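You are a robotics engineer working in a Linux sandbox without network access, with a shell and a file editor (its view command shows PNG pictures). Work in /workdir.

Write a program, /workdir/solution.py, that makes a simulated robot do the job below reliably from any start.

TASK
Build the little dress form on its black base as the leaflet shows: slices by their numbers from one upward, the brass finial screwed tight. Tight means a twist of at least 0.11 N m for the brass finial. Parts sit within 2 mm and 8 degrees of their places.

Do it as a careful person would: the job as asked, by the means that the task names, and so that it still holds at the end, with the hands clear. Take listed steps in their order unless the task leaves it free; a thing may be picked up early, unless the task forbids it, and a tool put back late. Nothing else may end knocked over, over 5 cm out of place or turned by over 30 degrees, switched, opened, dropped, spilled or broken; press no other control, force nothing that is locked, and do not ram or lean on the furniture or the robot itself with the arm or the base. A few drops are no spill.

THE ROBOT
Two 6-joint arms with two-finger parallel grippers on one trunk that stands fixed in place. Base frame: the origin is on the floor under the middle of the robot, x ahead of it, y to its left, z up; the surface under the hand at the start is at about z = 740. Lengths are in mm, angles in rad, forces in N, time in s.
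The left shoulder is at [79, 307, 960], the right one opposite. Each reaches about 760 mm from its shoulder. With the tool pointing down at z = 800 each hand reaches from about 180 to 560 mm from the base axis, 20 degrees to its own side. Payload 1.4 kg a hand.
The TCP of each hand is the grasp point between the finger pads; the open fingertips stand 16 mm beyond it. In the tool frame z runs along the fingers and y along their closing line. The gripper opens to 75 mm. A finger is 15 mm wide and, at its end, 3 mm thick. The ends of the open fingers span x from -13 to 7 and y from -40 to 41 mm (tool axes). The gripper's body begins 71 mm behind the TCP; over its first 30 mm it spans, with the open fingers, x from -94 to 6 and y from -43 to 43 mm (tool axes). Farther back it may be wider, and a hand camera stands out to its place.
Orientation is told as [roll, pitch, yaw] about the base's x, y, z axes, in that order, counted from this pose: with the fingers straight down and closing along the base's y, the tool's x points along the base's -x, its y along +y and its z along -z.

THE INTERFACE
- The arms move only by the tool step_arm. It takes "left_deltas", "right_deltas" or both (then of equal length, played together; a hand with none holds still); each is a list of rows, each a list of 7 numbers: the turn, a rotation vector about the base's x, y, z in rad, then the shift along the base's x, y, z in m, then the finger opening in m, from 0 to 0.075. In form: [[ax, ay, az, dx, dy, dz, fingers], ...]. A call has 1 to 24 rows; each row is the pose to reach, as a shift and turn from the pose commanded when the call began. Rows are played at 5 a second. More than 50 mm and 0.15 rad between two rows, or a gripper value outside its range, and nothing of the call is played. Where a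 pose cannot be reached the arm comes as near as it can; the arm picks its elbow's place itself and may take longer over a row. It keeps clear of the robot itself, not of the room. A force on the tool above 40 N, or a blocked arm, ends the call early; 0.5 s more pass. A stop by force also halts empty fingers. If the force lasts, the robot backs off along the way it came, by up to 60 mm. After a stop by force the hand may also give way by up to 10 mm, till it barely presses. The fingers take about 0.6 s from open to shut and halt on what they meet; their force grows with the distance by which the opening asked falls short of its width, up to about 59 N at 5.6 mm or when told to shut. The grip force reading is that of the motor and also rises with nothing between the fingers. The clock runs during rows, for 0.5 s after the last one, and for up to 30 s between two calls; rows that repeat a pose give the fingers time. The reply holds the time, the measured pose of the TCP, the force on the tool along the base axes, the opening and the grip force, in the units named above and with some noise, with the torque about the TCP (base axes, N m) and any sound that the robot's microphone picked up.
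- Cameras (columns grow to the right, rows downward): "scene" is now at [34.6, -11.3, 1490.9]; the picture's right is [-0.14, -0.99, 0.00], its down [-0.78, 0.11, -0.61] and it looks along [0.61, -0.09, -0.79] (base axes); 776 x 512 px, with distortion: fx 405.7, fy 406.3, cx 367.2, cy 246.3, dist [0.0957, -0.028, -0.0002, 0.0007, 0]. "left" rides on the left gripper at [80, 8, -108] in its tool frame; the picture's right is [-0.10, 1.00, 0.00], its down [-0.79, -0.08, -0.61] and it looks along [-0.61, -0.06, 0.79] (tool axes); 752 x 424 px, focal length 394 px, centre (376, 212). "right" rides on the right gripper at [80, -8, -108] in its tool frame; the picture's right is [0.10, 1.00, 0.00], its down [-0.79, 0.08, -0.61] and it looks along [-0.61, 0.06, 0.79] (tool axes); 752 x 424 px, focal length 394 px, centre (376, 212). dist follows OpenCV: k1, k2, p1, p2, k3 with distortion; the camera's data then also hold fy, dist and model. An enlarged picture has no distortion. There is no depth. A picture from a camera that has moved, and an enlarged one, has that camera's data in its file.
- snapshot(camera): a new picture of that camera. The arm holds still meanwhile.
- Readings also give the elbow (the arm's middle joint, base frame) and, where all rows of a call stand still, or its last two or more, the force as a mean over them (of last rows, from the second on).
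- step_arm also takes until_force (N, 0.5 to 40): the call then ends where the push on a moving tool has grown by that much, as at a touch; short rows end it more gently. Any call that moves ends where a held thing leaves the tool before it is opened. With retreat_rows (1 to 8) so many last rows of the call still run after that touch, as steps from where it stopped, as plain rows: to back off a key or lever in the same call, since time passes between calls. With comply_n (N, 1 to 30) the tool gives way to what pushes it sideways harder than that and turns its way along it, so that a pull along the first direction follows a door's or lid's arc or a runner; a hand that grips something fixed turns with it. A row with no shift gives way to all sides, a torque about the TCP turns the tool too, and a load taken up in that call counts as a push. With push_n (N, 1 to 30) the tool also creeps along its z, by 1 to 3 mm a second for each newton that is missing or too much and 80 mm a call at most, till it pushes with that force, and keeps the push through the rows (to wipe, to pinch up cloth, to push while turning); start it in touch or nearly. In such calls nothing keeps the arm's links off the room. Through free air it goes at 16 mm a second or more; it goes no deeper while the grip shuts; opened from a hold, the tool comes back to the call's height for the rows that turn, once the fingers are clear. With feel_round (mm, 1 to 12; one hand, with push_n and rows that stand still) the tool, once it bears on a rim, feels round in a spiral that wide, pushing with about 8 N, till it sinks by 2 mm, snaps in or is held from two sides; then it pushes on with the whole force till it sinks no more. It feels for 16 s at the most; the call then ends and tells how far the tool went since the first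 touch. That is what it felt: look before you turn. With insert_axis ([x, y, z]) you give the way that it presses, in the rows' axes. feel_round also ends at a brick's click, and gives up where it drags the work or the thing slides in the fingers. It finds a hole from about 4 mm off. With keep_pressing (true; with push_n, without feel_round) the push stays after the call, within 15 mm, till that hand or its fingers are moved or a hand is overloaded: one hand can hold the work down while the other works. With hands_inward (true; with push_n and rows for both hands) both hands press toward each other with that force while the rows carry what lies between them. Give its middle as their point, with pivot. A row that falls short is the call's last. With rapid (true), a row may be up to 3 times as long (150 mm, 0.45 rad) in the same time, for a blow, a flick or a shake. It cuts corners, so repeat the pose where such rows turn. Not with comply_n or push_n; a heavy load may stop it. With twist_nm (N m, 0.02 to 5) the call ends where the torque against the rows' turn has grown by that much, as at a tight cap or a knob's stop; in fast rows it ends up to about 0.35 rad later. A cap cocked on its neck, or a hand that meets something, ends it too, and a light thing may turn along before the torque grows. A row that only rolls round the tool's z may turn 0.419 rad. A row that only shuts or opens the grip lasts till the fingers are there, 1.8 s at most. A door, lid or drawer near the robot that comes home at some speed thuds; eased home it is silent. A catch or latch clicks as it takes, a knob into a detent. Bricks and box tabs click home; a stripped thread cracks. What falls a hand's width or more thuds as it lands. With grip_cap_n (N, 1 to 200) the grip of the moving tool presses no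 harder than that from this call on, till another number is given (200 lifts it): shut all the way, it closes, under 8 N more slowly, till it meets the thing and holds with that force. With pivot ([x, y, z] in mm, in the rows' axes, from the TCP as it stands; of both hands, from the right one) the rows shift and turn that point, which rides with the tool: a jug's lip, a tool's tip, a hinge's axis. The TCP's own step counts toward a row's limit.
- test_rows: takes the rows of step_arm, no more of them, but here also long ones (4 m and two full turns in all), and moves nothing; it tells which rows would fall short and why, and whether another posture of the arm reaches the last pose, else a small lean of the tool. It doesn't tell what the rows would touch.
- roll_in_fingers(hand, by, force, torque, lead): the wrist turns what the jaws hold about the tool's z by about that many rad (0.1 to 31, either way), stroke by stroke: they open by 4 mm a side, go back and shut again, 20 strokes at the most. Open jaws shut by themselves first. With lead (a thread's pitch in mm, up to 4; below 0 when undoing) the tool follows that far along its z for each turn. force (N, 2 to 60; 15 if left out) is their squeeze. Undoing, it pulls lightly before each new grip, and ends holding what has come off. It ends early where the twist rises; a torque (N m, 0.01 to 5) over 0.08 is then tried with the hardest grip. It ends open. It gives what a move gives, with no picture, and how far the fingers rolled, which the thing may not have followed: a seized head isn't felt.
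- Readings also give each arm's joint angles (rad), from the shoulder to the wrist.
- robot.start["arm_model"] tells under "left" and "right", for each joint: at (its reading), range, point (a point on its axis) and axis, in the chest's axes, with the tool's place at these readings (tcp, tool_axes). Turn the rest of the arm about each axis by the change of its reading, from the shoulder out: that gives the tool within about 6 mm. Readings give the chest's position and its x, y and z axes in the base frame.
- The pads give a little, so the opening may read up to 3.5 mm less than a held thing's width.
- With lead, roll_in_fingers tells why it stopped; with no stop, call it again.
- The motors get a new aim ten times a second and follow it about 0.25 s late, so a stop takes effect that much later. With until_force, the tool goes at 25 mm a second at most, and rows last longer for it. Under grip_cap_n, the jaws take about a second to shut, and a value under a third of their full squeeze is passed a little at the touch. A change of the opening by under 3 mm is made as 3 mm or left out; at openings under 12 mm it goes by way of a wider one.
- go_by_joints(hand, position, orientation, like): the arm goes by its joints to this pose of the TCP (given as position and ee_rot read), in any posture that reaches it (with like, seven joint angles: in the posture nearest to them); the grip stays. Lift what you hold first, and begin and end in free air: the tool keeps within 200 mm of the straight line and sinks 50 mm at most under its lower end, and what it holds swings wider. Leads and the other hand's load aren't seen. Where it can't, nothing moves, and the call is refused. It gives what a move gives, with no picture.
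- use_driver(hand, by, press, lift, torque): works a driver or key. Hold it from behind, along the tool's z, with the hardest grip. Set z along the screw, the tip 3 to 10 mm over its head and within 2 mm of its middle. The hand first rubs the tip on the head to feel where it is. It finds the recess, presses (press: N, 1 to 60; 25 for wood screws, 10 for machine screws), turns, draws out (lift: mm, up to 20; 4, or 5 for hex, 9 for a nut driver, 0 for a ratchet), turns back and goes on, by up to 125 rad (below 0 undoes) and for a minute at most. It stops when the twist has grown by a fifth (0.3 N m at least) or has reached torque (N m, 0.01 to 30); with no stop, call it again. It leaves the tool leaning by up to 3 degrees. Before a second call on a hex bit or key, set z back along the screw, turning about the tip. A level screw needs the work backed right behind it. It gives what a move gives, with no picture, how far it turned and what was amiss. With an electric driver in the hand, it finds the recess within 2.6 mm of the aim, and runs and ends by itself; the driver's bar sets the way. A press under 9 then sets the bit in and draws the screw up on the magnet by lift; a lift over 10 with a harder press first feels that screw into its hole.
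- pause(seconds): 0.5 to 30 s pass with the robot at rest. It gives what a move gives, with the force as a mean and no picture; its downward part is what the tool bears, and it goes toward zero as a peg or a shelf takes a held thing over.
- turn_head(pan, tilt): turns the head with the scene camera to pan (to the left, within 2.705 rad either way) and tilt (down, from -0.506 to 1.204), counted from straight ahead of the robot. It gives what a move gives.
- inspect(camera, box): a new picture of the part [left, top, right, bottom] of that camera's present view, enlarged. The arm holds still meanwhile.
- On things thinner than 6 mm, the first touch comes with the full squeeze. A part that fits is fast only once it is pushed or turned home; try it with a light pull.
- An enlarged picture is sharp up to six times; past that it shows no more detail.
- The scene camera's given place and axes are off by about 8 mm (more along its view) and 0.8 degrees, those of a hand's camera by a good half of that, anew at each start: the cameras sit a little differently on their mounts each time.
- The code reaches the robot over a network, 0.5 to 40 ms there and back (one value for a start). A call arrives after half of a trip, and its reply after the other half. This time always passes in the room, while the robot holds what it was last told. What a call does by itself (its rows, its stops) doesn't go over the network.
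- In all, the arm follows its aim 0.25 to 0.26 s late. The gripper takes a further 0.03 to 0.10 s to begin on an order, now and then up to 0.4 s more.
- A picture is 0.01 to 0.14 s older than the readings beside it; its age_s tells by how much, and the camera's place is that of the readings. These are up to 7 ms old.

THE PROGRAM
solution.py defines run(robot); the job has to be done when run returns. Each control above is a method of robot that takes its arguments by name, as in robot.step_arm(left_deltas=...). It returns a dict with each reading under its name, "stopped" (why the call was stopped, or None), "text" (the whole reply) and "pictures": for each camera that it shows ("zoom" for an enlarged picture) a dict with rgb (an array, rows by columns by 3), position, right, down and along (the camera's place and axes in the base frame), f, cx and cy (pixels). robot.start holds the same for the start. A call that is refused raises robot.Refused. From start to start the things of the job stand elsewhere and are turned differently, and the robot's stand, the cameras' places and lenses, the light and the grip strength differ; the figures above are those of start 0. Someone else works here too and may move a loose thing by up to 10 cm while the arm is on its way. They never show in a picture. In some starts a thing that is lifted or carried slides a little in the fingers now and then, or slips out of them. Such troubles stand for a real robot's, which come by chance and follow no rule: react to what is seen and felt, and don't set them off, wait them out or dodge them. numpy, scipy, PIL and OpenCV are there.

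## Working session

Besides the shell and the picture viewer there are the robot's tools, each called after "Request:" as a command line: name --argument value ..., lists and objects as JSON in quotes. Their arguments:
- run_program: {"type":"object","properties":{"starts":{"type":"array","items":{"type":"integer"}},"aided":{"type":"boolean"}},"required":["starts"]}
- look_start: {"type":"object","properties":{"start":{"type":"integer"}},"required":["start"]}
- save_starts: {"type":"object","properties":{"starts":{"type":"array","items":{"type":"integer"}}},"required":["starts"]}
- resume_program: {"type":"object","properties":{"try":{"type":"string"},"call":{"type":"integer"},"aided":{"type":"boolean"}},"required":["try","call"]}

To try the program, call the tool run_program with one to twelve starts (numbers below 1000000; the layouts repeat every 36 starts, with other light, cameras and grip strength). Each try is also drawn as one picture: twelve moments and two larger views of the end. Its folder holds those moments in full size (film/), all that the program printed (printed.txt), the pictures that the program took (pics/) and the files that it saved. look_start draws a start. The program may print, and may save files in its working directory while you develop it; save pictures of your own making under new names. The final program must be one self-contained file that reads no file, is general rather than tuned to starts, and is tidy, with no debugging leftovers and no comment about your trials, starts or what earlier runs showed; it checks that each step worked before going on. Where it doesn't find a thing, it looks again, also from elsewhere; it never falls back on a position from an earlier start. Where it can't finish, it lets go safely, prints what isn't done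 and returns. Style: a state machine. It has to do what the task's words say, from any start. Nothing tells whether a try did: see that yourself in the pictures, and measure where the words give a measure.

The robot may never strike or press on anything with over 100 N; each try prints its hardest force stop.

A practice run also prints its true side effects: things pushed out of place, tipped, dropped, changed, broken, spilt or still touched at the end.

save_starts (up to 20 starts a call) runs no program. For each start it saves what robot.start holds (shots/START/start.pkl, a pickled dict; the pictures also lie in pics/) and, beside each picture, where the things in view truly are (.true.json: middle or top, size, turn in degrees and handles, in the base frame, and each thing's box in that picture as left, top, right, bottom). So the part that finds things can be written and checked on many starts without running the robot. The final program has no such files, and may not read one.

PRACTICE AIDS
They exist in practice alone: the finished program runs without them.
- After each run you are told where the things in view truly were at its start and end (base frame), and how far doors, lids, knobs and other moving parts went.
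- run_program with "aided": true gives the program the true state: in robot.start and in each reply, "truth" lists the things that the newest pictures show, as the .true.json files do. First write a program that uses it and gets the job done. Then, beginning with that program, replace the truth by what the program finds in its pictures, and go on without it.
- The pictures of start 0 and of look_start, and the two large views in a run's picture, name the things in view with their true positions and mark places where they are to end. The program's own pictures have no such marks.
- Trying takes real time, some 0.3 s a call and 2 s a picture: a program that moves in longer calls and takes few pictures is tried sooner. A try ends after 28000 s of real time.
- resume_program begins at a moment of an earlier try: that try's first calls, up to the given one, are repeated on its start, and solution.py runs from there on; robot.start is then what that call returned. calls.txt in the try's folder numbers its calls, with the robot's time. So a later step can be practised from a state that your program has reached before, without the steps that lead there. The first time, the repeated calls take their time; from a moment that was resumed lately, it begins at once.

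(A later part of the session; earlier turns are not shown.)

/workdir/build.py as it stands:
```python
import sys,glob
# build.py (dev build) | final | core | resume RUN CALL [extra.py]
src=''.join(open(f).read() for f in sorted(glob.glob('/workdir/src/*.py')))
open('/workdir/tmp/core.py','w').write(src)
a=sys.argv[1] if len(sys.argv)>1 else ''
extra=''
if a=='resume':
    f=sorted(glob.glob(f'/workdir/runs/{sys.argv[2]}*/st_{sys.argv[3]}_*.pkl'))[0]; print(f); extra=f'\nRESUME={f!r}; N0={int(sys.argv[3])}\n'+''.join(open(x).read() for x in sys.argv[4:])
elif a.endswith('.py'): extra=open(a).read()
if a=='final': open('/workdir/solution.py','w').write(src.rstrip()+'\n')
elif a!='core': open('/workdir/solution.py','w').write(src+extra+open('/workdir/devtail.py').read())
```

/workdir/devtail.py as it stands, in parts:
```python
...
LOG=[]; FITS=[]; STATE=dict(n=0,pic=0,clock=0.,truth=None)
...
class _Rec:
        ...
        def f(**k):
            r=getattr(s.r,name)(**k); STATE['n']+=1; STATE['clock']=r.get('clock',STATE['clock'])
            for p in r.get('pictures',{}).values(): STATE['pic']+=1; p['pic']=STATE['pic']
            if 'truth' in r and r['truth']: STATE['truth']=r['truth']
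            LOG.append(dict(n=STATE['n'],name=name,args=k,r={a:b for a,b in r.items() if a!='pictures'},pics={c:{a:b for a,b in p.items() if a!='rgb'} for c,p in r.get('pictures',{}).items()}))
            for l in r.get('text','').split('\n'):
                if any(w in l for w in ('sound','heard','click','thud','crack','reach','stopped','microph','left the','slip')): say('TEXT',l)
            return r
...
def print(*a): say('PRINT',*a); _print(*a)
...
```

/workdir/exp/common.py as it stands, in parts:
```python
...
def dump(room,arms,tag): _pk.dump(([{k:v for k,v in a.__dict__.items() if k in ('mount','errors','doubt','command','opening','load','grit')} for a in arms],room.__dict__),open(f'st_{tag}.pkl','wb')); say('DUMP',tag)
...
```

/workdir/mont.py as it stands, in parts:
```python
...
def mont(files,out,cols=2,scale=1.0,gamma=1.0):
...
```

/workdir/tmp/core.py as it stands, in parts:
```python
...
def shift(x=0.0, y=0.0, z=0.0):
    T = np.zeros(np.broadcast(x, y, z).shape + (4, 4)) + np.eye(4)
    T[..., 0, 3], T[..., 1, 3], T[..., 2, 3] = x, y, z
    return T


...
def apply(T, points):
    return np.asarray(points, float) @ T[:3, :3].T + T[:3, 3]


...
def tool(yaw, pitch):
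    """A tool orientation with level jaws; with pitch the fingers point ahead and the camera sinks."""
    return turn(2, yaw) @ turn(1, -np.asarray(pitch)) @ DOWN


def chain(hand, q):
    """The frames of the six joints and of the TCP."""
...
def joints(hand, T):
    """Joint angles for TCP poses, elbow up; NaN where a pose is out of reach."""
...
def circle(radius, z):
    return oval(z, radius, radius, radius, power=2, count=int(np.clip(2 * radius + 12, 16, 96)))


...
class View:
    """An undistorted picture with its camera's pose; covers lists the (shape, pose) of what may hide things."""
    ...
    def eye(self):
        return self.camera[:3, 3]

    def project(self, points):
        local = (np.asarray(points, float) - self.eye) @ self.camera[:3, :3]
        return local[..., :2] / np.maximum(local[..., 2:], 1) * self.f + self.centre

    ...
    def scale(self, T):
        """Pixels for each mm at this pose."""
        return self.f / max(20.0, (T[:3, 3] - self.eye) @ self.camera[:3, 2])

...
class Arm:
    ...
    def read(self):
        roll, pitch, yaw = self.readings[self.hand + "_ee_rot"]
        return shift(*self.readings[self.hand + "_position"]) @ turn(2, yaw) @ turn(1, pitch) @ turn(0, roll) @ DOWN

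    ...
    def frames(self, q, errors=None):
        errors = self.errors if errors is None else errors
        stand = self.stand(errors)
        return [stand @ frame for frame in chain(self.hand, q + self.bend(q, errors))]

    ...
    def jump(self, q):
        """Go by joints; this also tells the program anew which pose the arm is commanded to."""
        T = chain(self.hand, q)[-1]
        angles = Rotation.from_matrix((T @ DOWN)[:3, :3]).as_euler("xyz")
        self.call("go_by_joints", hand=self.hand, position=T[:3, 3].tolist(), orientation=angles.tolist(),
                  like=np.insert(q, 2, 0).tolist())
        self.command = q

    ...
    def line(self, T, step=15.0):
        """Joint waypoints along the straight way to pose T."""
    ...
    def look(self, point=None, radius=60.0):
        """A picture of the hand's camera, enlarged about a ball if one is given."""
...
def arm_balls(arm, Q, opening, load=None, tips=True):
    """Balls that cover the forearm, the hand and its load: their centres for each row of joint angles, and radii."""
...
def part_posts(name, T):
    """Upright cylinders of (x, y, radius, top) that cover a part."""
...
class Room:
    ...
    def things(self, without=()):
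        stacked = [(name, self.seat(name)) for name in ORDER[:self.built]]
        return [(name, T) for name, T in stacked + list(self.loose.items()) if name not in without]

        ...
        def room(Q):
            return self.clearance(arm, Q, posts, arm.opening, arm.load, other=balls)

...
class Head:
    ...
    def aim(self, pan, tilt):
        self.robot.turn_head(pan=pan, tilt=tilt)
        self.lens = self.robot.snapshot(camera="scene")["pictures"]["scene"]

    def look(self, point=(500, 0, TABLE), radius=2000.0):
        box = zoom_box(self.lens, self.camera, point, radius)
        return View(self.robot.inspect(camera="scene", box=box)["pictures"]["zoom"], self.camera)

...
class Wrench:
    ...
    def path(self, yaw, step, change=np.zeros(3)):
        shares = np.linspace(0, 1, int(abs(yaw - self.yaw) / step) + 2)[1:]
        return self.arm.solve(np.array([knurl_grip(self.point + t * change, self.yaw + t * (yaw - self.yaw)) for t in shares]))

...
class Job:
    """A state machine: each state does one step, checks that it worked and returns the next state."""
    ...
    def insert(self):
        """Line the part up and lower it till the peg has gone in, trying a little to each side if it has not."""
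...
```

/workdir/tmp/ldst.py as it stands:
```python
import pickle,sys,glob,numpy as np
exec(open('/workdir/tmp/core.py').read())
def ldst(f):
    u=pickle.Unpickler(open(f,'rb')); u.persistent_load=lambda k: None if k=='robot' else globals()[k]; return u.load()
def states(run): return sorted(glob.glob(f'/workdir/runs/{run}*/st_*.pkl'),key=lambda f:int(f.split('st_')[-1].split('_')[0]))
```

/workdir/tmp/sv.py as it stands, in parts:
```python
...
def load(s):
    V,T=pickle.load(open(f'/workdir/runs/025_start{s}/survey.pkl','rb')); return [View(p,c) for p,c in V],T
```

Request:
run_program --starts '[3,4,9,10]' --aided true

```text
start 3: the program ran to its end; ended at 2145 s after 1571 calls; force stops 0; side effects: none; picture: runs/031_start3/film.png
truly, at the start (base frame, mm): bun foot middle [538.0, 435.0, 754.0], turned 115.0 degrees; turned stem middle [678.0, -170.0, 762.0], turned 158.0 degrees; hem plate middle [682.0, -22.0, 751.0], turned 33.0 degrees; form slice middle [530.0, -294.0, 753.0], turned 143.0 degrees; form slice middle [420.0, 2.0, 753.0], turned -68.0 degrees; form slice middle [414.0, -262.0, 753.0], turned -5.0 degrees; form slice middle [653.0, 269.0, 753.0], turned 128.0 degrees; form slice middle [542.0, -184.0, 753.0], turned 117.0 degrees; form slice middle [506.0, 183.0, 753.0], turned 163.0 degrees; form slice middle [698.0, -265.0, 753.0], turned -29.0 degrees; form slice middle [513.0, 91.0, 753.0], turned -93.0 degrees; form slice middle [415.0, -158.0, 753.0], turned 107.0 degrees; shoulder piece middle [450.0, 319.0, 753.0], turned 91.0 degrees; form neck middle [413.0, -356.0, 757.0], turned -85.0 degrees; neck disc middle [447.0, 449.0, 744.0], turned 125.0 degrees; brass finial middle [432.0, -434.0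, 750.0], turned -3.0 degrees
truly, at the end (base frame, mm): bun foot middle [545.0, -40.0, 773.0], turned -90.0 degrees; turned stem middle [545.0, -40.0, 799.0], turned -90.0 degrees; hem plate middle [546.0, -40.0, 822.0], turned -90.0 degrees; form slice middle [547.0, -41.0, 838.0], turned -91.0 degrees; form slice middle [547.0, -41.0, 856.0], turned -91.0 degrees; form slice middle [547.0, -41.0, 874.0], turned -91.0 degrees; form slice middle [546.0, -41.0, 892.0], turned -89.0 degrees; form slice middle [545.0, -41.0, 910.0], turned -90.0 degrees; form slice middle [544.0, -41.0, 928.0], turned -90.0 degrees; form slice middle [541.0, -42.0, 946.0], turned -89.0 degrees; form slice middle [541.0, -41.0, 964.0], turned -90.0 degrees; form slice middle [543.0, -41.0, 982.0], turned -90.0 degrees; shoulder piece middle [547.0, -41.0, 1000.0], turned -91.0 degrees; form neck middle [546.0, -41.0, 1021.0], turned -92.0 degrees; neck disc middle [546.0, -40.0, 1027.0], turned 111.0 degrees; brass finial middle [546.0, -41.0, 1045.0], turned 109.0 degrees
finial: the form does not stand square
finial: the right arm cannot go straight there
finial: the right arm cannot go straight there
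Built, with the finial tight; the top stands 0.9 mm and 2 degrees off.

start 4: the program ran to its end; ended at 834 s after 618 calls; force stops 0; side effects: df slice7 on the floor; picture: runs/031_start4/film.png
truly, at the start (base frame, mm): bun foot middle [283.0, 442.0, 754.0], turned 6.0 degrees; turned stem middle [254.0, 210.0, 762.0], turned -136.0 degrees; hem plate middle [564.0, 74.0, 751.0], turned 41.0 degrees; form slice middle [462.0, -134.0, 753.0], turned 65.0 degrees; form slice middle [252.0, 304.0, 753.0], turned -167.0 degrees; form slice middle [280.0, -201.0, 753.0], turned -14.0 degrees; form slice middle [610.0, 280.0, 753.0], turned -169.0 degrees; form slice middle [343.0, -4.0, 753.0], turned -80.0 degrees; form slice middle [458.0, 481.0, 753.0], turned -62.0 degrees; form slice middle [628.0, -68.0, 753.0], turned 131.0 degrees; form slice middle [365.0, 302.0, 753.0], turned 49.0 degrees; form slice middle [245.0, 94.0, 753.0], turned -120.0 degrees; shoulder piece middle [358.0, 590.0, 753.0], turned -98.0 degrees; form neck middle [487.0, -248.0, 757.0], turned -37.0 degrees; neck disc middle [490.0, 301.0, 744.0], turned 88.0 degrees; brass finial middle [377.0, -217.0, 750.0], turned -169.0 degrees
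truly, at the end (base frame, mm): bun foot middle [395.0, 160.0, 773.0], turned -90.0 degrees; turned stem middle [394.0, 161.0, 799.0], turned -90.0 degrees; hem plate middle [394.0, 161.0, 822.0], turned -90.0 degrees; form slice middle [395.0, 162.0, 838.0], turned -90.0 degrees; form slice middle [395.0, 162.0, 856.0], turned -90.0 degrees; form slice middle [395.0, 163.0, 874.0], turned -90.0 degrees; form slice middle [394.0, 163.0, 892.0], turned -90.0 degrees; form slice middle [392.0, 164.0, 910.0], turned -90.0 degrees; form slice middle [373.0, -7.0, 753.0], turned 74.0 degrees; form slice middle [-608.0, -799.0, 13.0], turned -76.0 degrees; form slice middle [342.0, -93.0, 753.0], turned -2.0 degrees; form slice middle [352.0, 326.0, 754.0], turned -60.0 degrees; shoulder piece middle [358.0, 590.0, 753.0], turned -98.0 degrees; form neck middle [487.0, -248.0, 757.0], turned -37.0 degrees; neck disc middle [490.0, 301.0, 744.0], turned 88.0 degrees; brass finial middle [377.0, -217.0, 750.0], turned -169.0 degrees
slice 9: the stack is not where it was last seen
slice 9: the left arm cannot go straight there
slice 9: the left arm cannot go straight there
slice 9: the left arm cannot go straight there
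slice 9: the left arm cannot go straight there
slice 9: the left arm cannot go straight there
slice 9: the left arm cannot go straight there
slice 9: the left arm cannot go straight there
slice 9: the left arm cannot go straight there
slice 9: the left arm cannot go straight there
slice 9: the left arm cannot go straight there
Not done: not put on: slice 9, shoulder, neck, disc, finial

start 9: the program ran to its end; ended at 1422 s after 1012 calls; force stops 0; side effects: none; picture: runs/031_start9/film.png
truly, at the start (base frame, mm): bun foot middle [330.0, 59.0, 754.0], turned -150.0 degrees; turned stem middle [305.0, -182.0, 762.0], turned -172.0 degrees; hem plate middle [537.0, -322.0, 751.0], turned -1.0 degrees; form slice middle [478.0, -504.0, 753.0], turned 67.0 degrees; form slice middle [323.0, -63.0, 753.0], turned -69.0 degrees; form slice middle [279.0, -480.0, 753.0], turned 152.0 degrees; form slice middle [641.0, -21.0, 753.0], turned 167.0 degrees; form slice middle [425.0, -378.0, 753.0], turned -89.0 degrees; form slice middle [606.0, -149.0, 753.0], turned -57.0 degrees; form slice middle [591.0, -483.0, 753.0], turned 107.0 degrees; form slice middle [418.0, -14.0, 753.0], turned -79.0 degrees; form slice middle [321.0, -312.0, 753.0], turned -157.0 degrees; shoulder piece middle [342.0, 213.0, 753.0], turned -100.0 degrees; form neck middle [383.0, -627.0, 757.0], turned 142.0 degrees; neck disc middle [521.0, 127.0, 744.0], turned 66.0 degrees; brass finial middle [447.0, -599.0, 750.0], turned -88.0 degrees
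truly, at the end (base frame, mm): bun foot middle [445.0, -190.0, 773.0], turned -90.0 degrees; turned stem middle [444.0, -190.0, 799.0], turned -90.0 degrees; hem plate middle [444.0, -190.0, 822.0], turned -90.0 degrees; form slice middle [446.0, -190.0, 838.0], turned -90.0 degrees; form slice middle [447.0, -191.0, 856.0], turned -90.0 degrees; form slice middle [446.0, -190.0, 874.0], turned -90.0 degrees; form slice middle [445.0, -189.0, 892.0], turned -90.0 degrees; form slice middle [444.0, -189.0, 910.0], turned -91.0 degrees; form slice middle [443.0, -189.0, 928.0], turned -90.0 degrees; form slice middle [440.0, -189.0, 946.0], turned -89.0 degrees; form slice middle [441.0, -189.0, 964.0], turned -88.0 degrees; form slice middle [443.0, -188.0, 982.0], turned -88.0 degrees; shoulder piece middle [446.0, -189.0, 1000.0], turned -88.0 degrees; form neck middle [445.0, -189.0, 1021.0], turned -88.0 degrees; neck disc middle [445.0, -189.0, 1027.0], turned 83.0 degrees; brass finial middle [445.0, -189.0, 1045.0], turned 123.0 degrees
hem: the right arm was stopped: stopped in row 1 (right hand): the held thing left the tool; the commanded pose is now the measured one
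shoulder: it is not between the fingers
Built, with the finial tight; the top stands 0.8 mm and 3 degrees off.

start 10: the program ran to its end; ended at 536 s after 352 calls; force stops 0; side effects: none; picture: runs/031_start10/film.png
truly, at the start (base frame, mm): bun foot middle [270.0, 346.0, 754.0], turned 123.0 degrees; turned stem middle [414.0, -362.0, 762.0], turned 12.0 degrees; hem plate middle [593.0, -100.0, 751.0], turned -162.0 degrees; form slice middle [435.0, -205.0, 753.0], turned -120.0 degrees; form slice middle [337.0, 259.0, 753.0], turned -7.0 degrees; form slice middle [289.0, -277.0, 753.0], turned -104.0 degrees; form slice middle [607.0, 223.0, 753.0], turned -22.0 degrees; form slice middle [405.0, -100.0, 753.0], turned -18.0 degrees; form slice middle [341.0, 164.0, 753.0], turned 118.0 degrees; form slice middle [570.0, -224.0, 753.0], turned 55.0 degrees; form slice middle [481.0, 145.0, 753.0], turned -82.0 degrees; form slice middle [302.0, -131.0, 753.0], turned -82.0 degrees; shoulder piece middle [504.0, 409.0, 753.0], turned 9.0 degrees; form neck middle [547.0, -360.0, 757.0], turned -134.0 degrees; neck disc middle [382.0, 358.0, 744.0], turned 129.0 degrees; brass finial middle [572.0, -303.0, 750.0], turned 14.0 degrees
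truly, at the end (base frame, mm): bun foot middle [445.0, 10.0, 773.0], turned -91.0 degrees; turned stem middle [470.0, -303.0, 759.0], turned -60.0 degrees; hem plate middle [593.0, -100.0, 751.0], turned -162.0 degrees; form slice middle [435.0, -205.0, 753.0], turned -120.0 degrees; form slice middle [337.0, 259.0, 753.0], turned -7.0 degrees; form slice middle [289.0, -277.0, 753.0], turned -104.0 degrees; form slice middle [607.0, 223.0, 753.0], turned -22.0 degrees; form slice middle [405.0, -100.0, 753.0], turned -18.0 degrees; form slice middle [341.0, 164.0, 753.0], turned 118.0 degrees; form slice middle [570.0, -224.0, 753.0], turned 55.0 degrees; form slice middle [481.0, 145.0, 753.0], turned -82.0 degrees; form slice middle [302.0, -131.0, 753.0], turned -82.0 degrees; shoulder piece middle [504.0, 409.0, 753.0], turned 9.0 degrees; form neck middle [547.0, -360.0, 757.0], turned -134.0 degrees; neck disc middle [382.0, 358.0, 744.0], turned 129.0 degrees; brass finial middle [572.0, -303.0, 750.0], turned 14.0 degrees
foot: it does not go onto the peg
stem: the right arm was stopped: stopped in row 7 (right hand): the held thing left the tool; the commanded pose is now the measured one
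stem: it is nowhere to be seen
stem: it is nowhere to be seen
stem: it is nowhere to be seen
Not done: not put on: stem, hem, slice 1, slice 2, slice 3, slice 4, slice 5, slice 6, slice 7, slice 8, slice 9, shoulder, neck, disc, finial
```

```bash
cd /workdir && cat > lg.sh <<'E'
#!/bin/bash
# lg.sh RUN[_startN] [from call] [to call] [grep -v pattern]: compact dev log
d=$(ls -d /workdir/runs/$1* | tail -1); grep -v -e "${4:-zzzz}" -e '^ *[~^]*$' $d/dev.txt | awk -F'|' -v a=${2:-0} -v b=${3:-99999} '$1+0>=a && $1+0<=b' | cut -c1-170 | sed 's/  */ /g; s/\[ /[/g; s/\([0-9]\)\.\([] ]\)/\1\2/g; s/ \]/]/g; s/-0\([] ]\)/0\1/g'
E
./lg.sh 031_start4 0 9999 'sight\|inhand\|grip\|measure' | head -70; tail -qn1 runs/031*/dev.txt
```

```text
0|0|0 -- begin
2|0|3 -- survey
22|19|5 search head be:69 s1:91 s7:86 hm:77 s2:84 s3:82 s6:80 s8:72 s4:88 s5:71 s9:86 ft:76 sr:83 sm:77 nk:80 dc:75 fl:66
23|20|5 -- calibrate
26|21|57 find_fingers 81 True [77.9 -6.2 -109.5]
36|25|82 find_fingers 87 True [71.4 9.3 -101.1]
43|28|99 == pick foot left [70 34] True 0.1 [286 435]
53|32|111 -- carry foot left [69 34] True 0.0 [396 152]
79|46|139 released 71 [0.4 0.7 0] [-1.2 1 0.5] foot[395 160 773] y-90 t0
79|46|139 == pick stem left [70 28] True 1.1 [255 203]
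89|50|150 -- carry stem left [70 28] True 0.0 [396 152]
112|64|167 released 85 [0.2 0.6 -0.2] [-0.8 -0.3 -0.7] stem[395 160 799] y-91 t0
113|64|175 == pick hem left [0 40] True 1.2 [564 65]
123|68|187 -- carry hem left [0 41] True 0.0 [396 152]
152|82|222 released 75 [0.4 0.2 -0.1] [-0.7 0.5 0.8] hem[394 159 822] y-91 t0
152|82|222 == pick slice 1 right [-110 40] False 0.1 [463 -143]
162|86|235 -- put_down slice 1 right [-110 40] False 0.1 [450 -130]
172|88|256 == pick slice 1 left [110 40] True 0.0 [455 -128]
184|92|270 -- carry slice 1 left [111 39] True 0.0 [396 152]
212|108|303 released 89 [0.1 0.3 -0.4] [-0.5 -0.1 0.8] slice 1[396 159 838] y-91 t0
214|108|310 == pick slice 2 right [-110 40] False 0.9 [254 299]
224|112|322 -- put_down slice 2 right [-110 40] False 0.9 [540 80]
234|114|342 == pick slice 2 left [110 40] True 0.0 [541 76]
245|118|356 -- carry slice 2 left [111 40] True 0.0 [396 152]
277|134|393 released 86 [0.2 -0.1 0] [0.4 -0.1 0.6] slice 2[397 159 856] y-91 t0
279|134|400 == pick slice 3 right [110 40] True 0.3 [279 -210]
290|138|413 -- carry slice 3 right [110 40] True 0.0 [396 152]
315|151|445 sink 49 50 37 STUCK 4.0 7.2856113517796075
327|157|455 sink 48 50 33 STUCK 4.0 7.975823325517354
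347|165|473 sink 48 50 38 STUCK 4.0 11.21104312316345
368|173|492 sink 53 53 51 STUCK 4.0 7.768943575766571
388|182|509 released 51 [0.2 -0.4 3.2] [1.3 1.4 0.6] slice 3[398 161 874] y-89 t0
390|182|519 == pick slice 4 left [110 46] True 1.0 [612 272]
400|186|529 -- carry slice 4 left [110 45] True 0.0 [396 152]
429|202|563 released 74 [0.2 0.1 -0.6] [0 -1.7 0.2] slice 4[397 160 892] y-90 t0
431|202|570 == pick slice 5 right [180 40] True 1.2 [344 -12]
442|206|580 -- carry slice 5 right [180 40] True 0.0 [396 152]
463|218|605 released 62 [0.4 0.5 -0.9] [2.4 -1.6 0.5] slice 5[396 160 910] y-91 t0
465|218|614 == pick slice 6 left [110 40] True 0.0 [462 474]
477|222|630 -- carry slice 6 left [111 39] True 0.0 [396 152]
501|236|657 released 79 [-0.1 0.2 1.5] [-1.1 -0.2 0.8] slice 6[395 160 928] y-89 t0
501|236|657 == pick slice 7 right [-110 40] False 0.2 [625 -80]
511|240|669 -- put_down slice 7 right [-110 40] False 0.2 [540 -70]
521|242|687 == pick slice 7 left [110 40] True 0.0 [542 -68]
535|246|707 -- carry slice 7 left [110 40] True 0.0 [396 152]
563|260|738 released 74 [0.1 0 1] [-0.7 -1 0.6] slice 7[392 160 946] y-88 t0
563|260|738 == pick slice 8 left [0 40] True 1.8 [364 296]
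573|264|754 -- carry slice 8 left [0 40] True 0.6 [396 152]
593|276|776 released 75 [0.2 0.2 0.3] [-0.2 0.5 -0.7] slice 8[392 160 964] y-91 t0
593|276|776 == pick slice 9 left [0 34] True 2.2 [248 86]
598|278|788 TEXT heard: thud, thud, thud
604|280|793 -- carry slice 9 left [-1 33] True 1.0 [396 152]
607|281|807 PRINT slice 9: the stack is not where it was last seen
607|281|807 -- recover
607|281|807 PRINT slice 9: the left arm cannot go straight there
607|281|807 -- recover
607|281|807 PRINT slice 9: the left arm cannot go straight there
607|281|807 -- recover
607|281|807 PRINT slice 9: the left arm cannot go straight there
607|281|807 -- recover
607|281|807 PRINT slice 9: the left arm cannot go straight there
607|281|807 -- recover
607|281|807 PRINT slice 9: the left arm cannot go straight there
607|281|807 -- recover
607|281|807 PRINT slice 9: the left arm cannot go straight there
607|281|807 -- recover
607|281|807 PRINT slice 9: the left arm cannot go straight there
607|281|807 -- recover
607|281|807 PRINT slice 9: the left arm cannot go straight there
607|281|807 -- recover
352|190|536 real 612 cpu 202
1571|609|2145 real 3289 cpu 195
618|283|834 real 881 cpu 161
1012|426|1421 real 2053 cpu 167
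```

```bash
cd /workdir && ./lg.sh 031_start4 590 607; ls runs/031_start4/pics | sed -n '274,284p'; cat mont.py | head -30; cat show.py
```

```text
590|275|773 measure 69 70 down [0.4 -0.3 0.1]
593|276|776 released 75 [0.2 0.2 0.3] [-0.2 0.5 -0.7] slice 8[392 160 964] y-91 t0
593|276|776 == pick slice 9 left [0 34] True 2.2 [248 86]
595|277|783 sight 89 l slice 9 [0 0 0.2] [1.9 0 -0.1]
597|278|784 sight 88 l slice 9 [0.4 0.5 -0.1] [-2.7 1.4 -1.7]
598|278|788 TEXT heard: thud, thud, thud
602|279|792 grip 10.7 12.0 0.87
604|280|793 inhand 83 84 [0.1 -0.1 0.9] [0.2 -0.3 0.1]
604|280|793 -- carry slice 9 left [-1 33] True 1.0 [396 152]
607|281|807 x sight 8
607|281|807 PRINT slice 9: the stack is not where it was last seen
607|281|807 -- recover
607|281|807 PRINT slice 9: the left arm cannot go straight there
607|281|807 -- recover
607|281|807 PRINT slice 9: the left arm cannot go straight there
607|281|807 -- recover
607|281|807 PRINT slice 9: the left arm cannot go straight there
607|281|807 -- recover
607|281|807 PRINT slice 9: the left arm cannot go straight there
607|281|807 -- recover
607|281|807 PRINT slice 9: the left arm cannot go straight there
607|281|807 -- recover
607|281|807 PRINT slice 9: the left arm cannot go straight there
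607|281|807 -- recover
607|281|807 PRINT slice 9: the left arm cannot go straight there
607|281|807 -- recover
607|281|807 PRINT slice 9: the left arm cannot go straight there
607|281|807 -- recover
607|281|807 PRINT slice 9: the left arm cannot go straight there
607|281|807 -- recover
607|281|807 PRINT slice 9: the left arm cannot go straight there
607|281|807 -- give_up
607|281|807 PRINT Not done: not put on: slice 9, shoulder, neck, disc, finial
607|281|807 -- put_down slice 9 left [-1 33] False 0.3 [360 320]
314_zoom.png
318_zoom.json
318_zoom.png
320_zoom.json
320_zoom.png
322_zoom.json
322_zoom.png
328_zoom.json
328_zoom.png
332_zoom.json
332_zoom.png
import sys, cv2, numpy as np
def mont(files,out,cols=2,scale=1.0,gamma=1.0):
    ims=[cv2.imread(f) if isinstance(f,str) else f for f in files]
    ims=[cv2.resize(i,None,fx=scale,fy=scale,interpolation=cv2.INTER_AREA if scale<1 else cv2.INTER_CUBIC) for i in ims]
    h=max(i.shape[0] for i in ims); w=max(i.shape[1] for i in ims)
    rows=(len(ims)+cols-1)//cols
    M=np.zeros((rows*h,cols*w,3),np.uint8)
    for k,i in enumerate(ims):
        M[k//cols*h:k//cols*h+i.shape[0],k%cols*w:k%cols*w+i.shape[1]]=i
    if gamma!=1: M=(255*(M/255.)**gamma).astype(np.uint8)
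    cv2.imwrite(out,M)
if __name__=='__main__':
    mont(sys.argv[5:],sys.argv[1],int(sys.argv[2]),float(sys.argv[3]),float(sys.argv[4]))
"""show.py run pic [pic..] -> tmp/m1.png with fit overlays"""
import sys,glob,pickle,cv2,os,numpy as np
from mont import mont
def rundir(a): return sorted(glob.glob(f'/workdir/runs/{a}*'))[-1] if not os.path.isdir(a) else a
def files(d):
    fs=sorted(glob.glob(d+'/pics/*.png'),key=lambda f:int(os.path.basename(f).split('_')[0])); L=pickle.load(open(d+'/log.pkl','rb'))[0]; n=sum(len(l['pics']) for l in L); return [None]+fs[-n:]
if __name__=='__main__':
    d=rundir(sys.argv[1]); L,F=pickle.load(open(d+'/log.pkl','rb')); fs=files(d); ims=[]
    A=[a for a in sys.argv[2:] if '=' not in a]; O=dict(a.split('=') for a in sys.argv[2:] if '=' in a)
    for a in A:
        n=int(a.rstrip('r')); im=cv2.imread(fs[n]); im=(255*(im/255.)**float(O.get('g',.8))).astype(np.uint8); y=0; txt=[]
        last={f['name']:f for f in F if f['pic']==n}
        for i,f in enumerate(last.values()):
            col=[(0,0,255),(0,255,0),(255,0,255),(0,255,255),(255,80,0)][i%5]
            if not a.endswith('r'):
                for u in f['px']: cv2.circle(im,tuple(np.round(u*16).astype(int).tolist()),12,col,-1,cv2.LINE_AA,4)
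            txt.append(('%s %.2f'%(f['name'],f['q']),col))
        if im.shape[1]==752: im=im[::-1,::-1].copy()
        for t,col in [(str(n),(255,255,255))]+txt[:6]: y+=22; cv2.putText(im,t,(5,y),0,.7,(0,0,0),4); cv2.putText(im,t,(5,y),0,.7,col,2)
        ims.append(im)
    cols=int(O.get('c',2 if len(ims)<=6 else 3)); mont(ims,'/workdir/tmp/m1.png',cols,float(O.get('s',.8 if cols<=2 else .6)))
```

View /workdir/runs/031_start4/film.png

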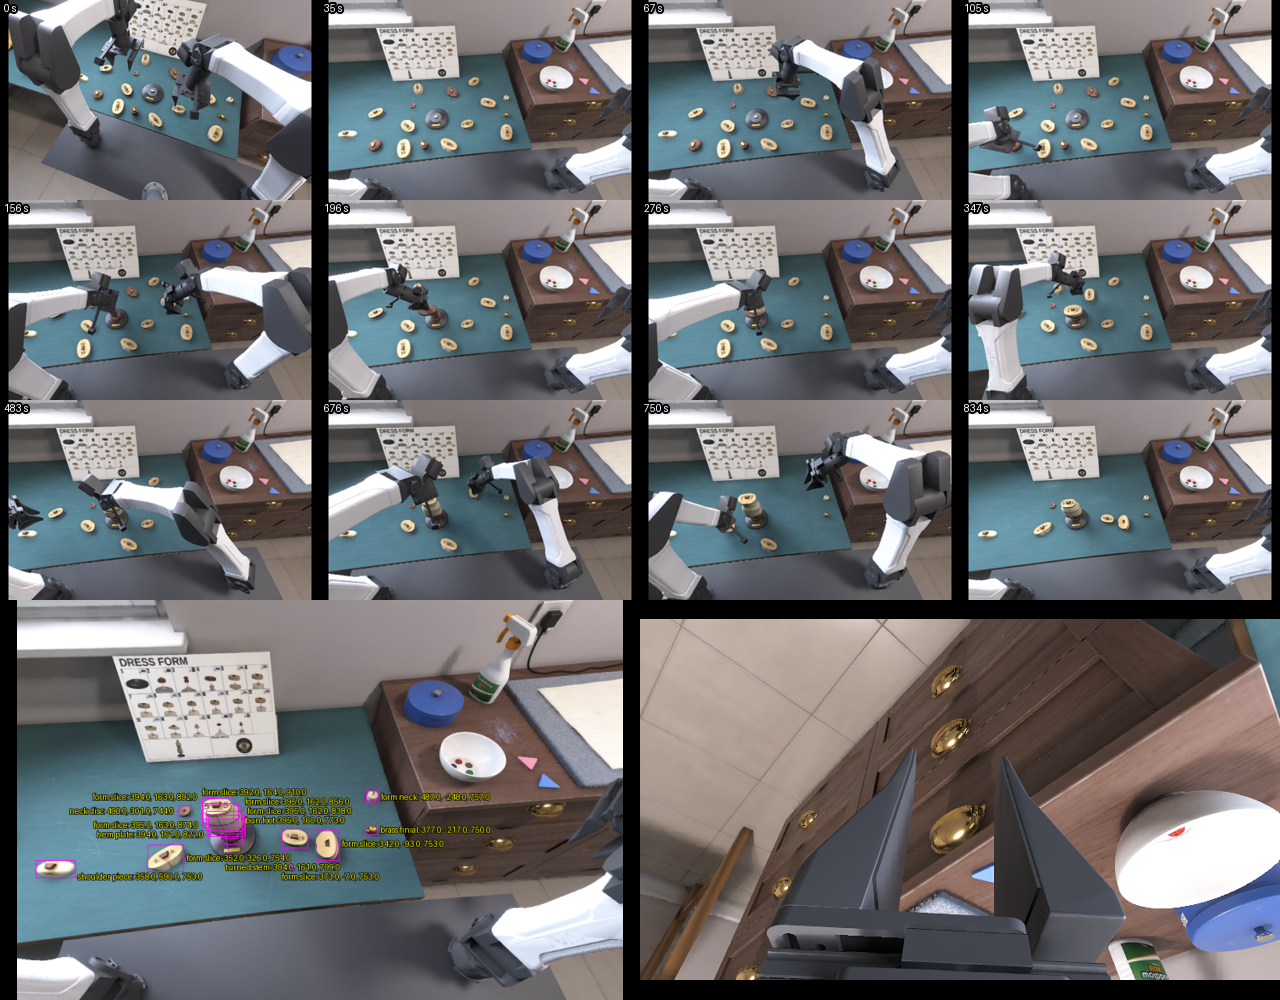

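```bash
cd /workdir && cat > tmp/a8.py <<'E'
exec(open('/workdir/tmp/ldst.py').read())
np.set_printoptions(precision=2,suppress=True,linewidth=200)
j=ldst(glob.glob('/workdir/runs/031_start4/st_593_*')[0]); arm=j.arms[1]; LOG,F=pickle.load(open('/workdir/runs/031_start4/log.pkl','rb'))
posts=np.concatenate([part_posts(n,T) for n,T in j.room.things()[:j.room.built]])
for L in LOG[593:604]:
    r=L['r']
    if 'left_position' not in r: continue
    arm.readings.update(r); q=arm.q; c,rad=arm_balls(arm,q,r['left_opening']); c=c[0]
    a=np.hypot(c[:,:1]-posts[:,0],c[:,1:2]-posts[:,1])-posts[:,2]; b=c[:,2:]-posts[:,3]; d=np.hypot(np.maximum(a,0),np.maximum(b,0)).min(1)-rad
    k=np.argsort(d)[:3]
    print(L['n'],len(L['args'].get('left_deltas',[])),r['left_position'],q,r['left_wrist_force'],[(int(i),round(d[i])) for i in k],c[k[0]].round(),[f[:3,3].round().tolist() for f in arm.frames(q)[2:5]])
E
python3 tmp/a8.py; grep -n "^59[5-9]\|^60[0-2]" runs/031_start4/calls.txt | cut -c1-150; ls runs/031_start4/film
```

```text
594 19 [266.6, 135.8, 842.7] [ 0.43  0.17  2.25  0.8   0.94 -1.67] [-1.3, -1.1, 2.5] [(21, 26), (17, 29), (20, 40)] [ 301.  179. 1004.] [[116.0, 263.0, 1220.0], [305.0, 176.0, 1078.0], [301.0, 179.0, 1004.0]]
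596 4 [286.7, 90.3, 817.2] [ 0.54  0.23  2.32  0.44  0.94 -1.55] [-1.3, -1.0, 7.3] [(24, -1), (23, 18), (21, 19)] [359. 198. 864.] [[126.0, 248.0, 1217.0], [288.0, 150.0, 1050.0], [298.0, 145.0, 977.0]]
598 12 [245.0, 97.6, 776.9] [ 0.6   0.33  2.38  0.39  0.94 -1.47] [0.7, 0.8, 1.3] [(24, 29), (21, 37), (25, 46)] [325. 202. 823.] [[145.0, 229.0, 1209.0], [276.0, 141.0, 1012.0], [279.0, 140.0, 938.0]]
600 4 [245.1, 97.1, 777.1] [ 0.6   0.33  2.38  0.38  0.94 -1.46] [0.5, 1.2, 1.5] [(24, 30), (21, 37), (25, 47)] [324. 202. 822.] [[145.0, 229.0, 1209.0], [276.0, 141.0, 1012.0], [279.0, 139.0, 938.0]]
601 4 [246.7, 95.3, 777.6] [ 0.61  0.33  2.38  0.38  0.95 -1.46] [1.2, 1.2, -1.0] [(24, 27), (21, 37), (25, 47)] [326. 199. 824.] [[144.0, 228.0, 1209.0], [276.0, 138.0, 1013.0], [280.0, 136.0, 939.0]]
602 2 [246.9, 95.4, 777.5] [ 0.61  0.33  2.38  0.38  0.95 -1.46] [0.5, 0.8, 0.2] [(24, 27), (21, 37), (25, 47)] [326. 200. 824.] [[144.0, 228.0, 1209.0], [276.0, 138.0, 1013.0], [280.0, 137.0, 939.0]]
603 3 [251.6, 94.4, 813.0] [ 0.6   0.22  2.34  0.52  0.95 -1.46] [-0.4, 0.3, -3.9] [(24, 25), (21, 36), (23, 46)] [328. 199. 860.] [[121.0, 245.0, 1217.0], [276.0, 140.0, 1049.0], [281.0, 137.0, 975.0]]
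595:595 783.1 s inspect
596:596 784.5 s step_arm
597:597 784.5 s inspect
598:598 787.6 s step_arm
599:599 787.6 s inspect
600:600 789.0 s step_arm
601:601 790.4 s step_arm
602:602 791.5 s step_arm
00_0s.png
01_35s.png
02_67s.png
03_105s.png
04_156s.png
05_196s.png
06_276s.png
07_347s.png
08_483s.png
09_676s.png
10_750s.png
11_834s.png
```

```bash
cd /workdir && cat >> tmp/a8.py <<'E'
for n in (596,598):
    L=LOG[n-1]; print(np.array(L['args']['left_deltas'])[:,:6]*[1,1,1,1e3,1e3,1e3]); print([l for l in L['r']['text'].split('\n') if not l.startswith(('left','right_','chest','head'))], L['r']['left_ee_rot'],LOG[n-3]['r']['left_ee_rot'])
E
python3 tmp/a8.py | tail -n +8 | cut -c1-400; python3 show.py 031_start4 277 278
```

```text
[[  0.02   0.02   0.01  -9.71  -8.41 -11.02]
 [  0.01   0.02   0.01 -12.66 -14.74 -21.58]
 [  0.01   0.02   0.01 -16.2  -22.1  -31.69]
 [  0.01   0.01   0.01 -19.13 -28.29 -42.28]]
['clock: 784.5', 'the left forearm leant on something, up to 13 N'] [0.174, -0.623, -2.199] [-0.026, -0.637, -2.063]
[[ -0.03  -0.06  -0.    12.79  -9.97   5.31]
 [ -0.07  -0.11  -0.01  25.32 -20.03  11.72]
 [ -0.06  -0.09  -0.01  19.8  -19.01   6.76]
 [ -0.05  -0.08  -0.01  14.68 -17.42   1.55]
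 [ -0.04  -0.06  -0.01   9.2  -16.33  -3.42]
 [ -0.02  -0.04  -0.01   3.75 -15.2   -8.41]
 [ -0.01  -0.03  -0.01  -1.68 -14.03 -13.41]
 [ -0.03   0.01  -0.01 -10.58 -17.68 -16.1 ]
 [ -0.02   0.03  -0.01 -15.97 -16.43 -21.11]
 [ -0.02   0.03  -0.01 -15.97 -16.43 -21.11]
 [ -0.02   0.03  -0.01 -15.97 -16.43 -21.11]
 [ -0.02   0.    -0.01  -7.3  -15.59 -15.34]]
['clock: 787.6', 'the left forearm leant on something, up to 11 N', 'heard: thud, thud, thud'] [-0.021, -0.628, -2.08] [0.174, -0.623, -2.199]
```

View /workdir/tmp/m1.png

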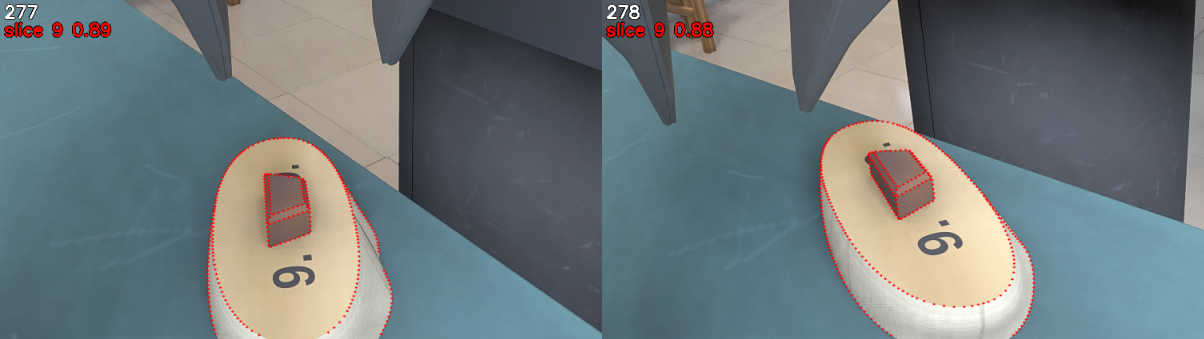

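```bash
cd /workdir && cat > tmp/a9.py <<'E'
import pickle,glob,re,collections
C=collections.Counter()
for f in sorted(glob.glob('/workdir/runs/0[23]*/log.pkl')):
    try: LOG=pickle.load(open(f,'rb'))[0]
    except Exception: continue
    for L in LOG:
        if not isinstance(L,dict) or 'r' not in L: continue
        for l in L['r'].get('text','').split('\n'):
            if l.startswith(('left_','right_','chest','head pan','clock','right joints','left joints')): continue
            k=re.sub(r'[-\d.]+','#',l)[:110]
            if 'leant' in l: print(f[14:24],L['n'],l)
            C[k]+=1
for k,v in C.most_common(30): print(v,k)
E
python3 tmp/a9.py | cut -c1-140; ls shots | head -20; ls shots/0 shots/0/pics
```

```text
031_start4 596 the left forearm leant on something, up to 13 N
031_start4 598 the left forearm leant on something, up to 11 N
2366 # times; it has an f, cx and cy of its own
120 taken
10 stopped in row # (right hand): the torque grew by the amount asked; the commanded pose is now the measured one
2 stopped in row # (right hand): the held thing left the tool; the commanded pose is now the measured one
2 the left forearm leant on something, up to # N
1 heard: thud
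1 heard: thud, thud
1 heard: thud, thud, thud
0
1
10
11
2
3
4
5
6
7
8
9
shots/0:
pics
start.pkl

shots/0/pics:
000_left.json
000_left.png
000_left.true.json
000_right.json
000_right.png
000_right.true.json
000_scene.json
000_scene.png
000_scene.true.json
```

```bash
cd /workdir && cat > exp/w1.py <<'E'

def run(robot):
    job=Job(robot); R,Lf=job.arms; out=[]
    Lf.jump(joints('left',shift(260,330,1000)@tool(-1.0,1.2)))
    for k,(T) in enumerate([shift(480,-150,900)@tool(0.3,0.0),shift(470,-120,900)@tool(1.9,0.6),shift(520,-200,930)@tool(-1.2,0.6),shift(560,-150,980)@tool(0.3,1.1)]):
        R.jump(joints('right',T)); 
        job.head.aim(-0.45,0.85); w=chain('right',R.q)[4][:3,3]
        v=job.head.look(w,200); u=Lf.look(w,200)
        out.append((R.q,[(x.rgb,x.camera,x.f,x.centre) for x in (v,u)]))
    _pk.dump(out,open('wrist.pkl','wb'))
E
python3 build.py exp/w1.py
```

```text
(no output)
```

Request:
run_program --starts '[1]' --aided true

```text
start 1: the program ran to its end; ended at 0 s after 1 calls; force stops 0; side effects: none; picture: runs/032_start1/film.png
truly, at the start (base frame, mm): bun foot middle [434.0, 351.0, 754.0], turned -99.0 degrees; turned stem middle [337.0, -196.0, 762.0], turned -139.0 degrees; hem plate middle [609.0, -120.0, 751.0], turned -153.0 degrees; form slice middle [449.0, -292.0, 753.0], turned -94.0 degrees; form slice middle [358.0, 37.0, 753.0], turned 164.0 degrees; form slice middle [348.0, -302.0, 753.0], turned 155.0 degrees; form slice middle [550.0, 315.0, 753.0], turned -74.0 degrees; form slice middle [478.0, -116.0, 753.0], turned -149.0 degrees; form slice middle [385.0, 213.0, 753.0], turned -121.0 degrees; form slice middle [538.0, -286.0, 753.0], turned 9.0 degrees; form slice middle [494.0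, 143.0, 753.0], turned 154.0 degrees; form slice middle [361.0, -86.0, 753.0], turned -30.0 degrees; shoulder piece middle [404.0, 505.0, 753.0], turned 144.0 degrees; form neck middle [451.0, -394.0, 757.0], turned 136.0 degrees; neck disc middle [352.0, 128.0, 744.0], turned 140.0 degrees; brass finial middle [582.0, -391.0, 750.0], turned -150.0 degrees
truly, at the end (base frame, mm): bun foot middle [434.0, 351.0, 754.0], turned -99.0 degrees; turned stem middle [337.0, -196.0, 762.0], turned -139.0 degrees; hem plate middle [609.0, -120.0, 751.0], turned -153.0 degrees; form slice middle [449.0, -292.0, 753.0], turned -94.0 degrees; form slice middle [358.0, 37.0, 753.0], turned 164.0 degrees; form slice middle [348.0, -302.0, 753.0], turned 155.0 degrees; form slice middle [550.0, 315.0, 753.0], turned -74.0 degrees; form slice middle [478.0, -116.0, 753.0], turned -149.0 degrees; form slice middle [385.0, 213.0, 753.0], turned -121.0 degrees; form slice middle [538.0, -286.0, 753.0], turned 9.0 degrees; form slice middle [494.0, 143.0, 753.0], turned 154.0 degrees; form slice middle [361.0, -86.0, 753.0], turned -30.0 degrees; shoulder piece middle [404.0, 505.0, 753.0], turned 144.0 degrees; form neck middle [451.0, -394.0, 757.0], turned 136.0 degrees; neck disc middle [352.0, 128.0, 744.0], turned 140.0 degrees; brass finial middle [582.0, -391.0, 750.0], turned -150.0 degrees
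CRASH .tolist(), orientation=angles.tolist(),
    ~~~~~~~~~^^^^^^^^^^^^^^^^^^^^^^^^^^^^^^^^^^^^^^^^^^^^^^^^^^^^^^^^^^^^^^^^^^^^^^^^^^^^^^^^^^^^^^^^^
              like=np.insert(q, 2, 0).tolist())
              ^^^^^^^^^^^^^^^^^^^^^^^^^^^^^^^^^
  File "solution.py", line 597, in call
    reply = getattr(self.robot, control)(**arguments)
  File "solution.py", line 1862, in f
    r=getattr(s.r,name)(**k); STATE['n']+=1; STATE['clock']=r.get('clock',STATE['clock'])
           ~~~~~~~~~~~~^^
Refused: it found no way there; nothing moved
```

```bash
cd /workdir && cat > tmp/w2.py <<'E'
exec(open('/workdir/tmp/ldst.py').read())
sys.path.insert(0,'/workdir'); from mont import mont
D=pickle.load(open(glob.glob('/workdir/runs/032*/wrist.pkl')[0],'rb'))
class A:
    hand='right'
    def frames(s,q): return chain('right',q)
ims=[]
for q,V in D:
    c,r=arm_balls(A(),q,75); c=c[0]; fr=chain('right',q)
    for rgb,cam,f,ce in V:
        v=View(dict(rgb=rgb,f=f,cx=ce[0]+.5,cy=ce[1]+.5),cam); im=(255*(rgb[...,::-1]/255.)**.6).astype(np.uint8).copy()
        for p,rad in zip(c[16:],r[16:]): cv2.circle(im,tuple(v.project(p).round().astype(int).tolist()),int(rad*v.scale(shift(*p))),(0,0,255),1)
        for k in (3,4):
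            for a,col in zip(range(3),((0,0,255),(0,255,0),(255,0,0))): cv2.line(im,*[tuple(v.project(apply(fr[k],np.eye(3)[a]*t)).round().astype(int).tolist()) for t in (0,50)],col,1)
        if im.shape[1]==752: im=im[::-1,::-1].copy()
        ims.append(im[:512])
mont(ims[::2],'/workdir/tmp/m1.png',2,.8); mont(ims[1::2],'/workdir/tmp/m2.png',2,.8)
E
python3 tmp/w2.py
```

```text
Traceback (most recent call last):
  File "/workdir/tmp/w2.py", line 3, in <module>
    D=pickle.load(open(glob.glob('/workdir/runs/032*/wrist.pkl')[0],'rb'))
                       ~~~~~~~~~~~~~~~~~~~~~~~~~~~~~~~~~~~~~~~~~^^^
IndexError: list index out of range
```

View /workdir/tmp/m2.png

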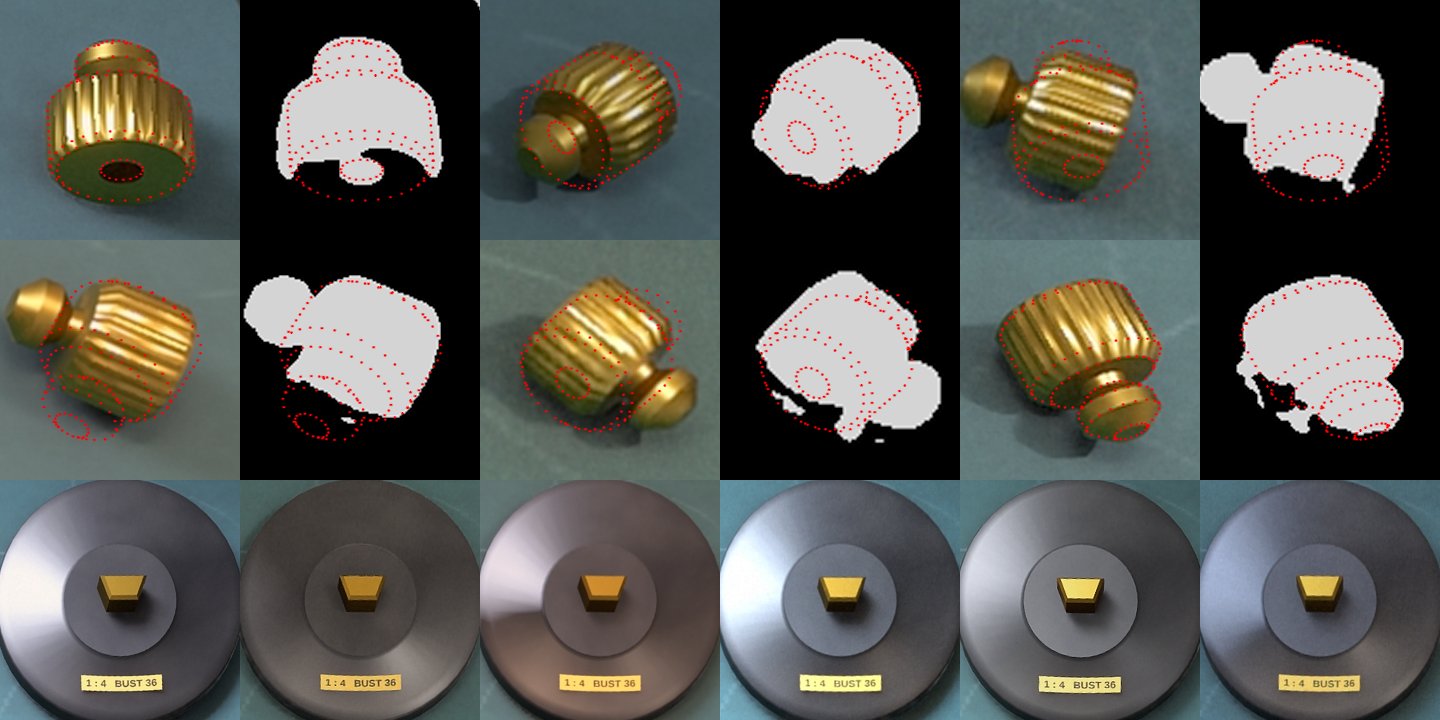

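```bash
cd /workdir && cat > exp/w1.py <<'E'

def run(robot):
    job=Job(robot); R,Lf=job.arms; out=[]
    Lf.jump(joints('left',shift(380,260,1020)@tool(-1.2,1.1)))
    for k,q in enumerate([[0.2,0.5,1.4,0.67,1.57,0],[0.2,0.5,1.4,0.67,0.8,1.57],[0.2,0.5,1.4,-0.4,1.57,-1.57],[0.9,0.3,1.6,0.2,1.57,0]]):
        R.jump(np.array(q)); 
        job.head.aim(-0.4,0.8); w=chain('right',R.q)[4][:3,3]
        v=job.head.look(w,170); u=Lf.look(w,170)
        out.append((R.q,[(x.rgb,x.camera,x.f,x.centre) for x in (v,u)]))
        _pk.dump(out,open('wrist.pkl','wb'))
E
python3 build.py exp/w1.py; python3 -c "
exec(open('/workdir/tmp/core.py').read())
print(joints('left',shift(380,260,1020)@tool(-1.2,1.1)))"; sed -i 's/032\*/033*/' tmp/w2.py
```

```text
[-0.28309195  0.00225972  1.87379922  1.09510599  0.47829287 -1.37932045]
```

Request:
run_program --starts '[1]' --aided true

```text
start 1: the program ran to its end; ended at 11 s after 21 calls; force stops 0; side effects: none; picture: runs/033_start1/film.png
truly, at the start (base frame, mm): bun foot middle [434.0, 351.0, 754.0], turned -99.0 degrees; turned stem middle [337.0, -196.0, 762.0], turned -139.0 degrees; hem plate middle [609.0, -120.0, 751.0], turned -153.0 degrees; form slice middle [449.0, -292.0, 753.0], turned -94.0 degrees; form slice middle [358.0, 37.0, 753.0], turned 164.0 degrees; form slice middle [348.0, -302.0, 753.0], turned 155.0 degrees; form slice middle [550.0, 315.0, 753.0], turned -74.0 degrees; form slice middle [478.0, -116.0, 753.0], turned -149.0 degrees; form slice middle [385.0, 213.0, 753.0], turned -121.0 degrees; form slice middle [538.0, -286.0, 753.0], turned 9.0 degrees; form slice middle [494.0, 143.0, 753.0], turned 154.0 degrees; form slice middle [361.0, -86.0, 753.0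], turned -30.0 degrees; shoulder piece middle [404.0, 505.0, 753.0], turned 144.0 degrees; form neck middle [451.0, -394.0, 757.0], turned 136.0 degrees; neck disc middle [352.0, 128.0, 744.0], turned 140.0 degrees; brass finial middle [582.0, -391.0, 750.0], turned -150.0 degrees
truly, at the end (base frame, mm): bun foot middle [434.0, 351.0, 754.0], turned -99.0 degrees; turned stem middle [337.0, -196.0, 762.0], turned -139.0 degrees; hem plate middle [609.0, -120.0, 751.0], turned -153.0 degrees; form slice middle [358.0, 37.0, 753.0], turned 164.0 degrees; form slice middle [348.0, -302.0, 753.0], turned 155.0 degrees; form slice middle [550.0, 315.0, 753.0], turned -74.0 degrees; form slice middle [478.0, -116.0, 753.0], turned -149.0 degrees; form slice middle [385.0, 213.0, 753.0], turned -121.0 degrees; form slice middle [538.0, -286.0, 753.0], turned 9.0 degrees; form slice middle [494.0, 143.0, 753.0], turned 154.0 degrees; form slice middle [361.0, -86.0, 753.0], turned -30.0 degrees; shoulder piece middle [404.0, 505.0, 753.0], turned 144.0 degrees; neck disc middle [352.0, 128.0, 744.0], turned 140.0 degrees; brass finial middle [582.0, -391.0, 750.0], turned -150.0 degrees; form base middle [495.0, 10.0, 755.0], turned -90.0 degrees
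```

```bash
cd /workdir && python3 tmp/w2.py && python3 -c "
from mont import mont
mont(['tmp/m1.png','tmp/m2.png'],'tmp/m3.png',1,1)"
```

```text
(no output)
```

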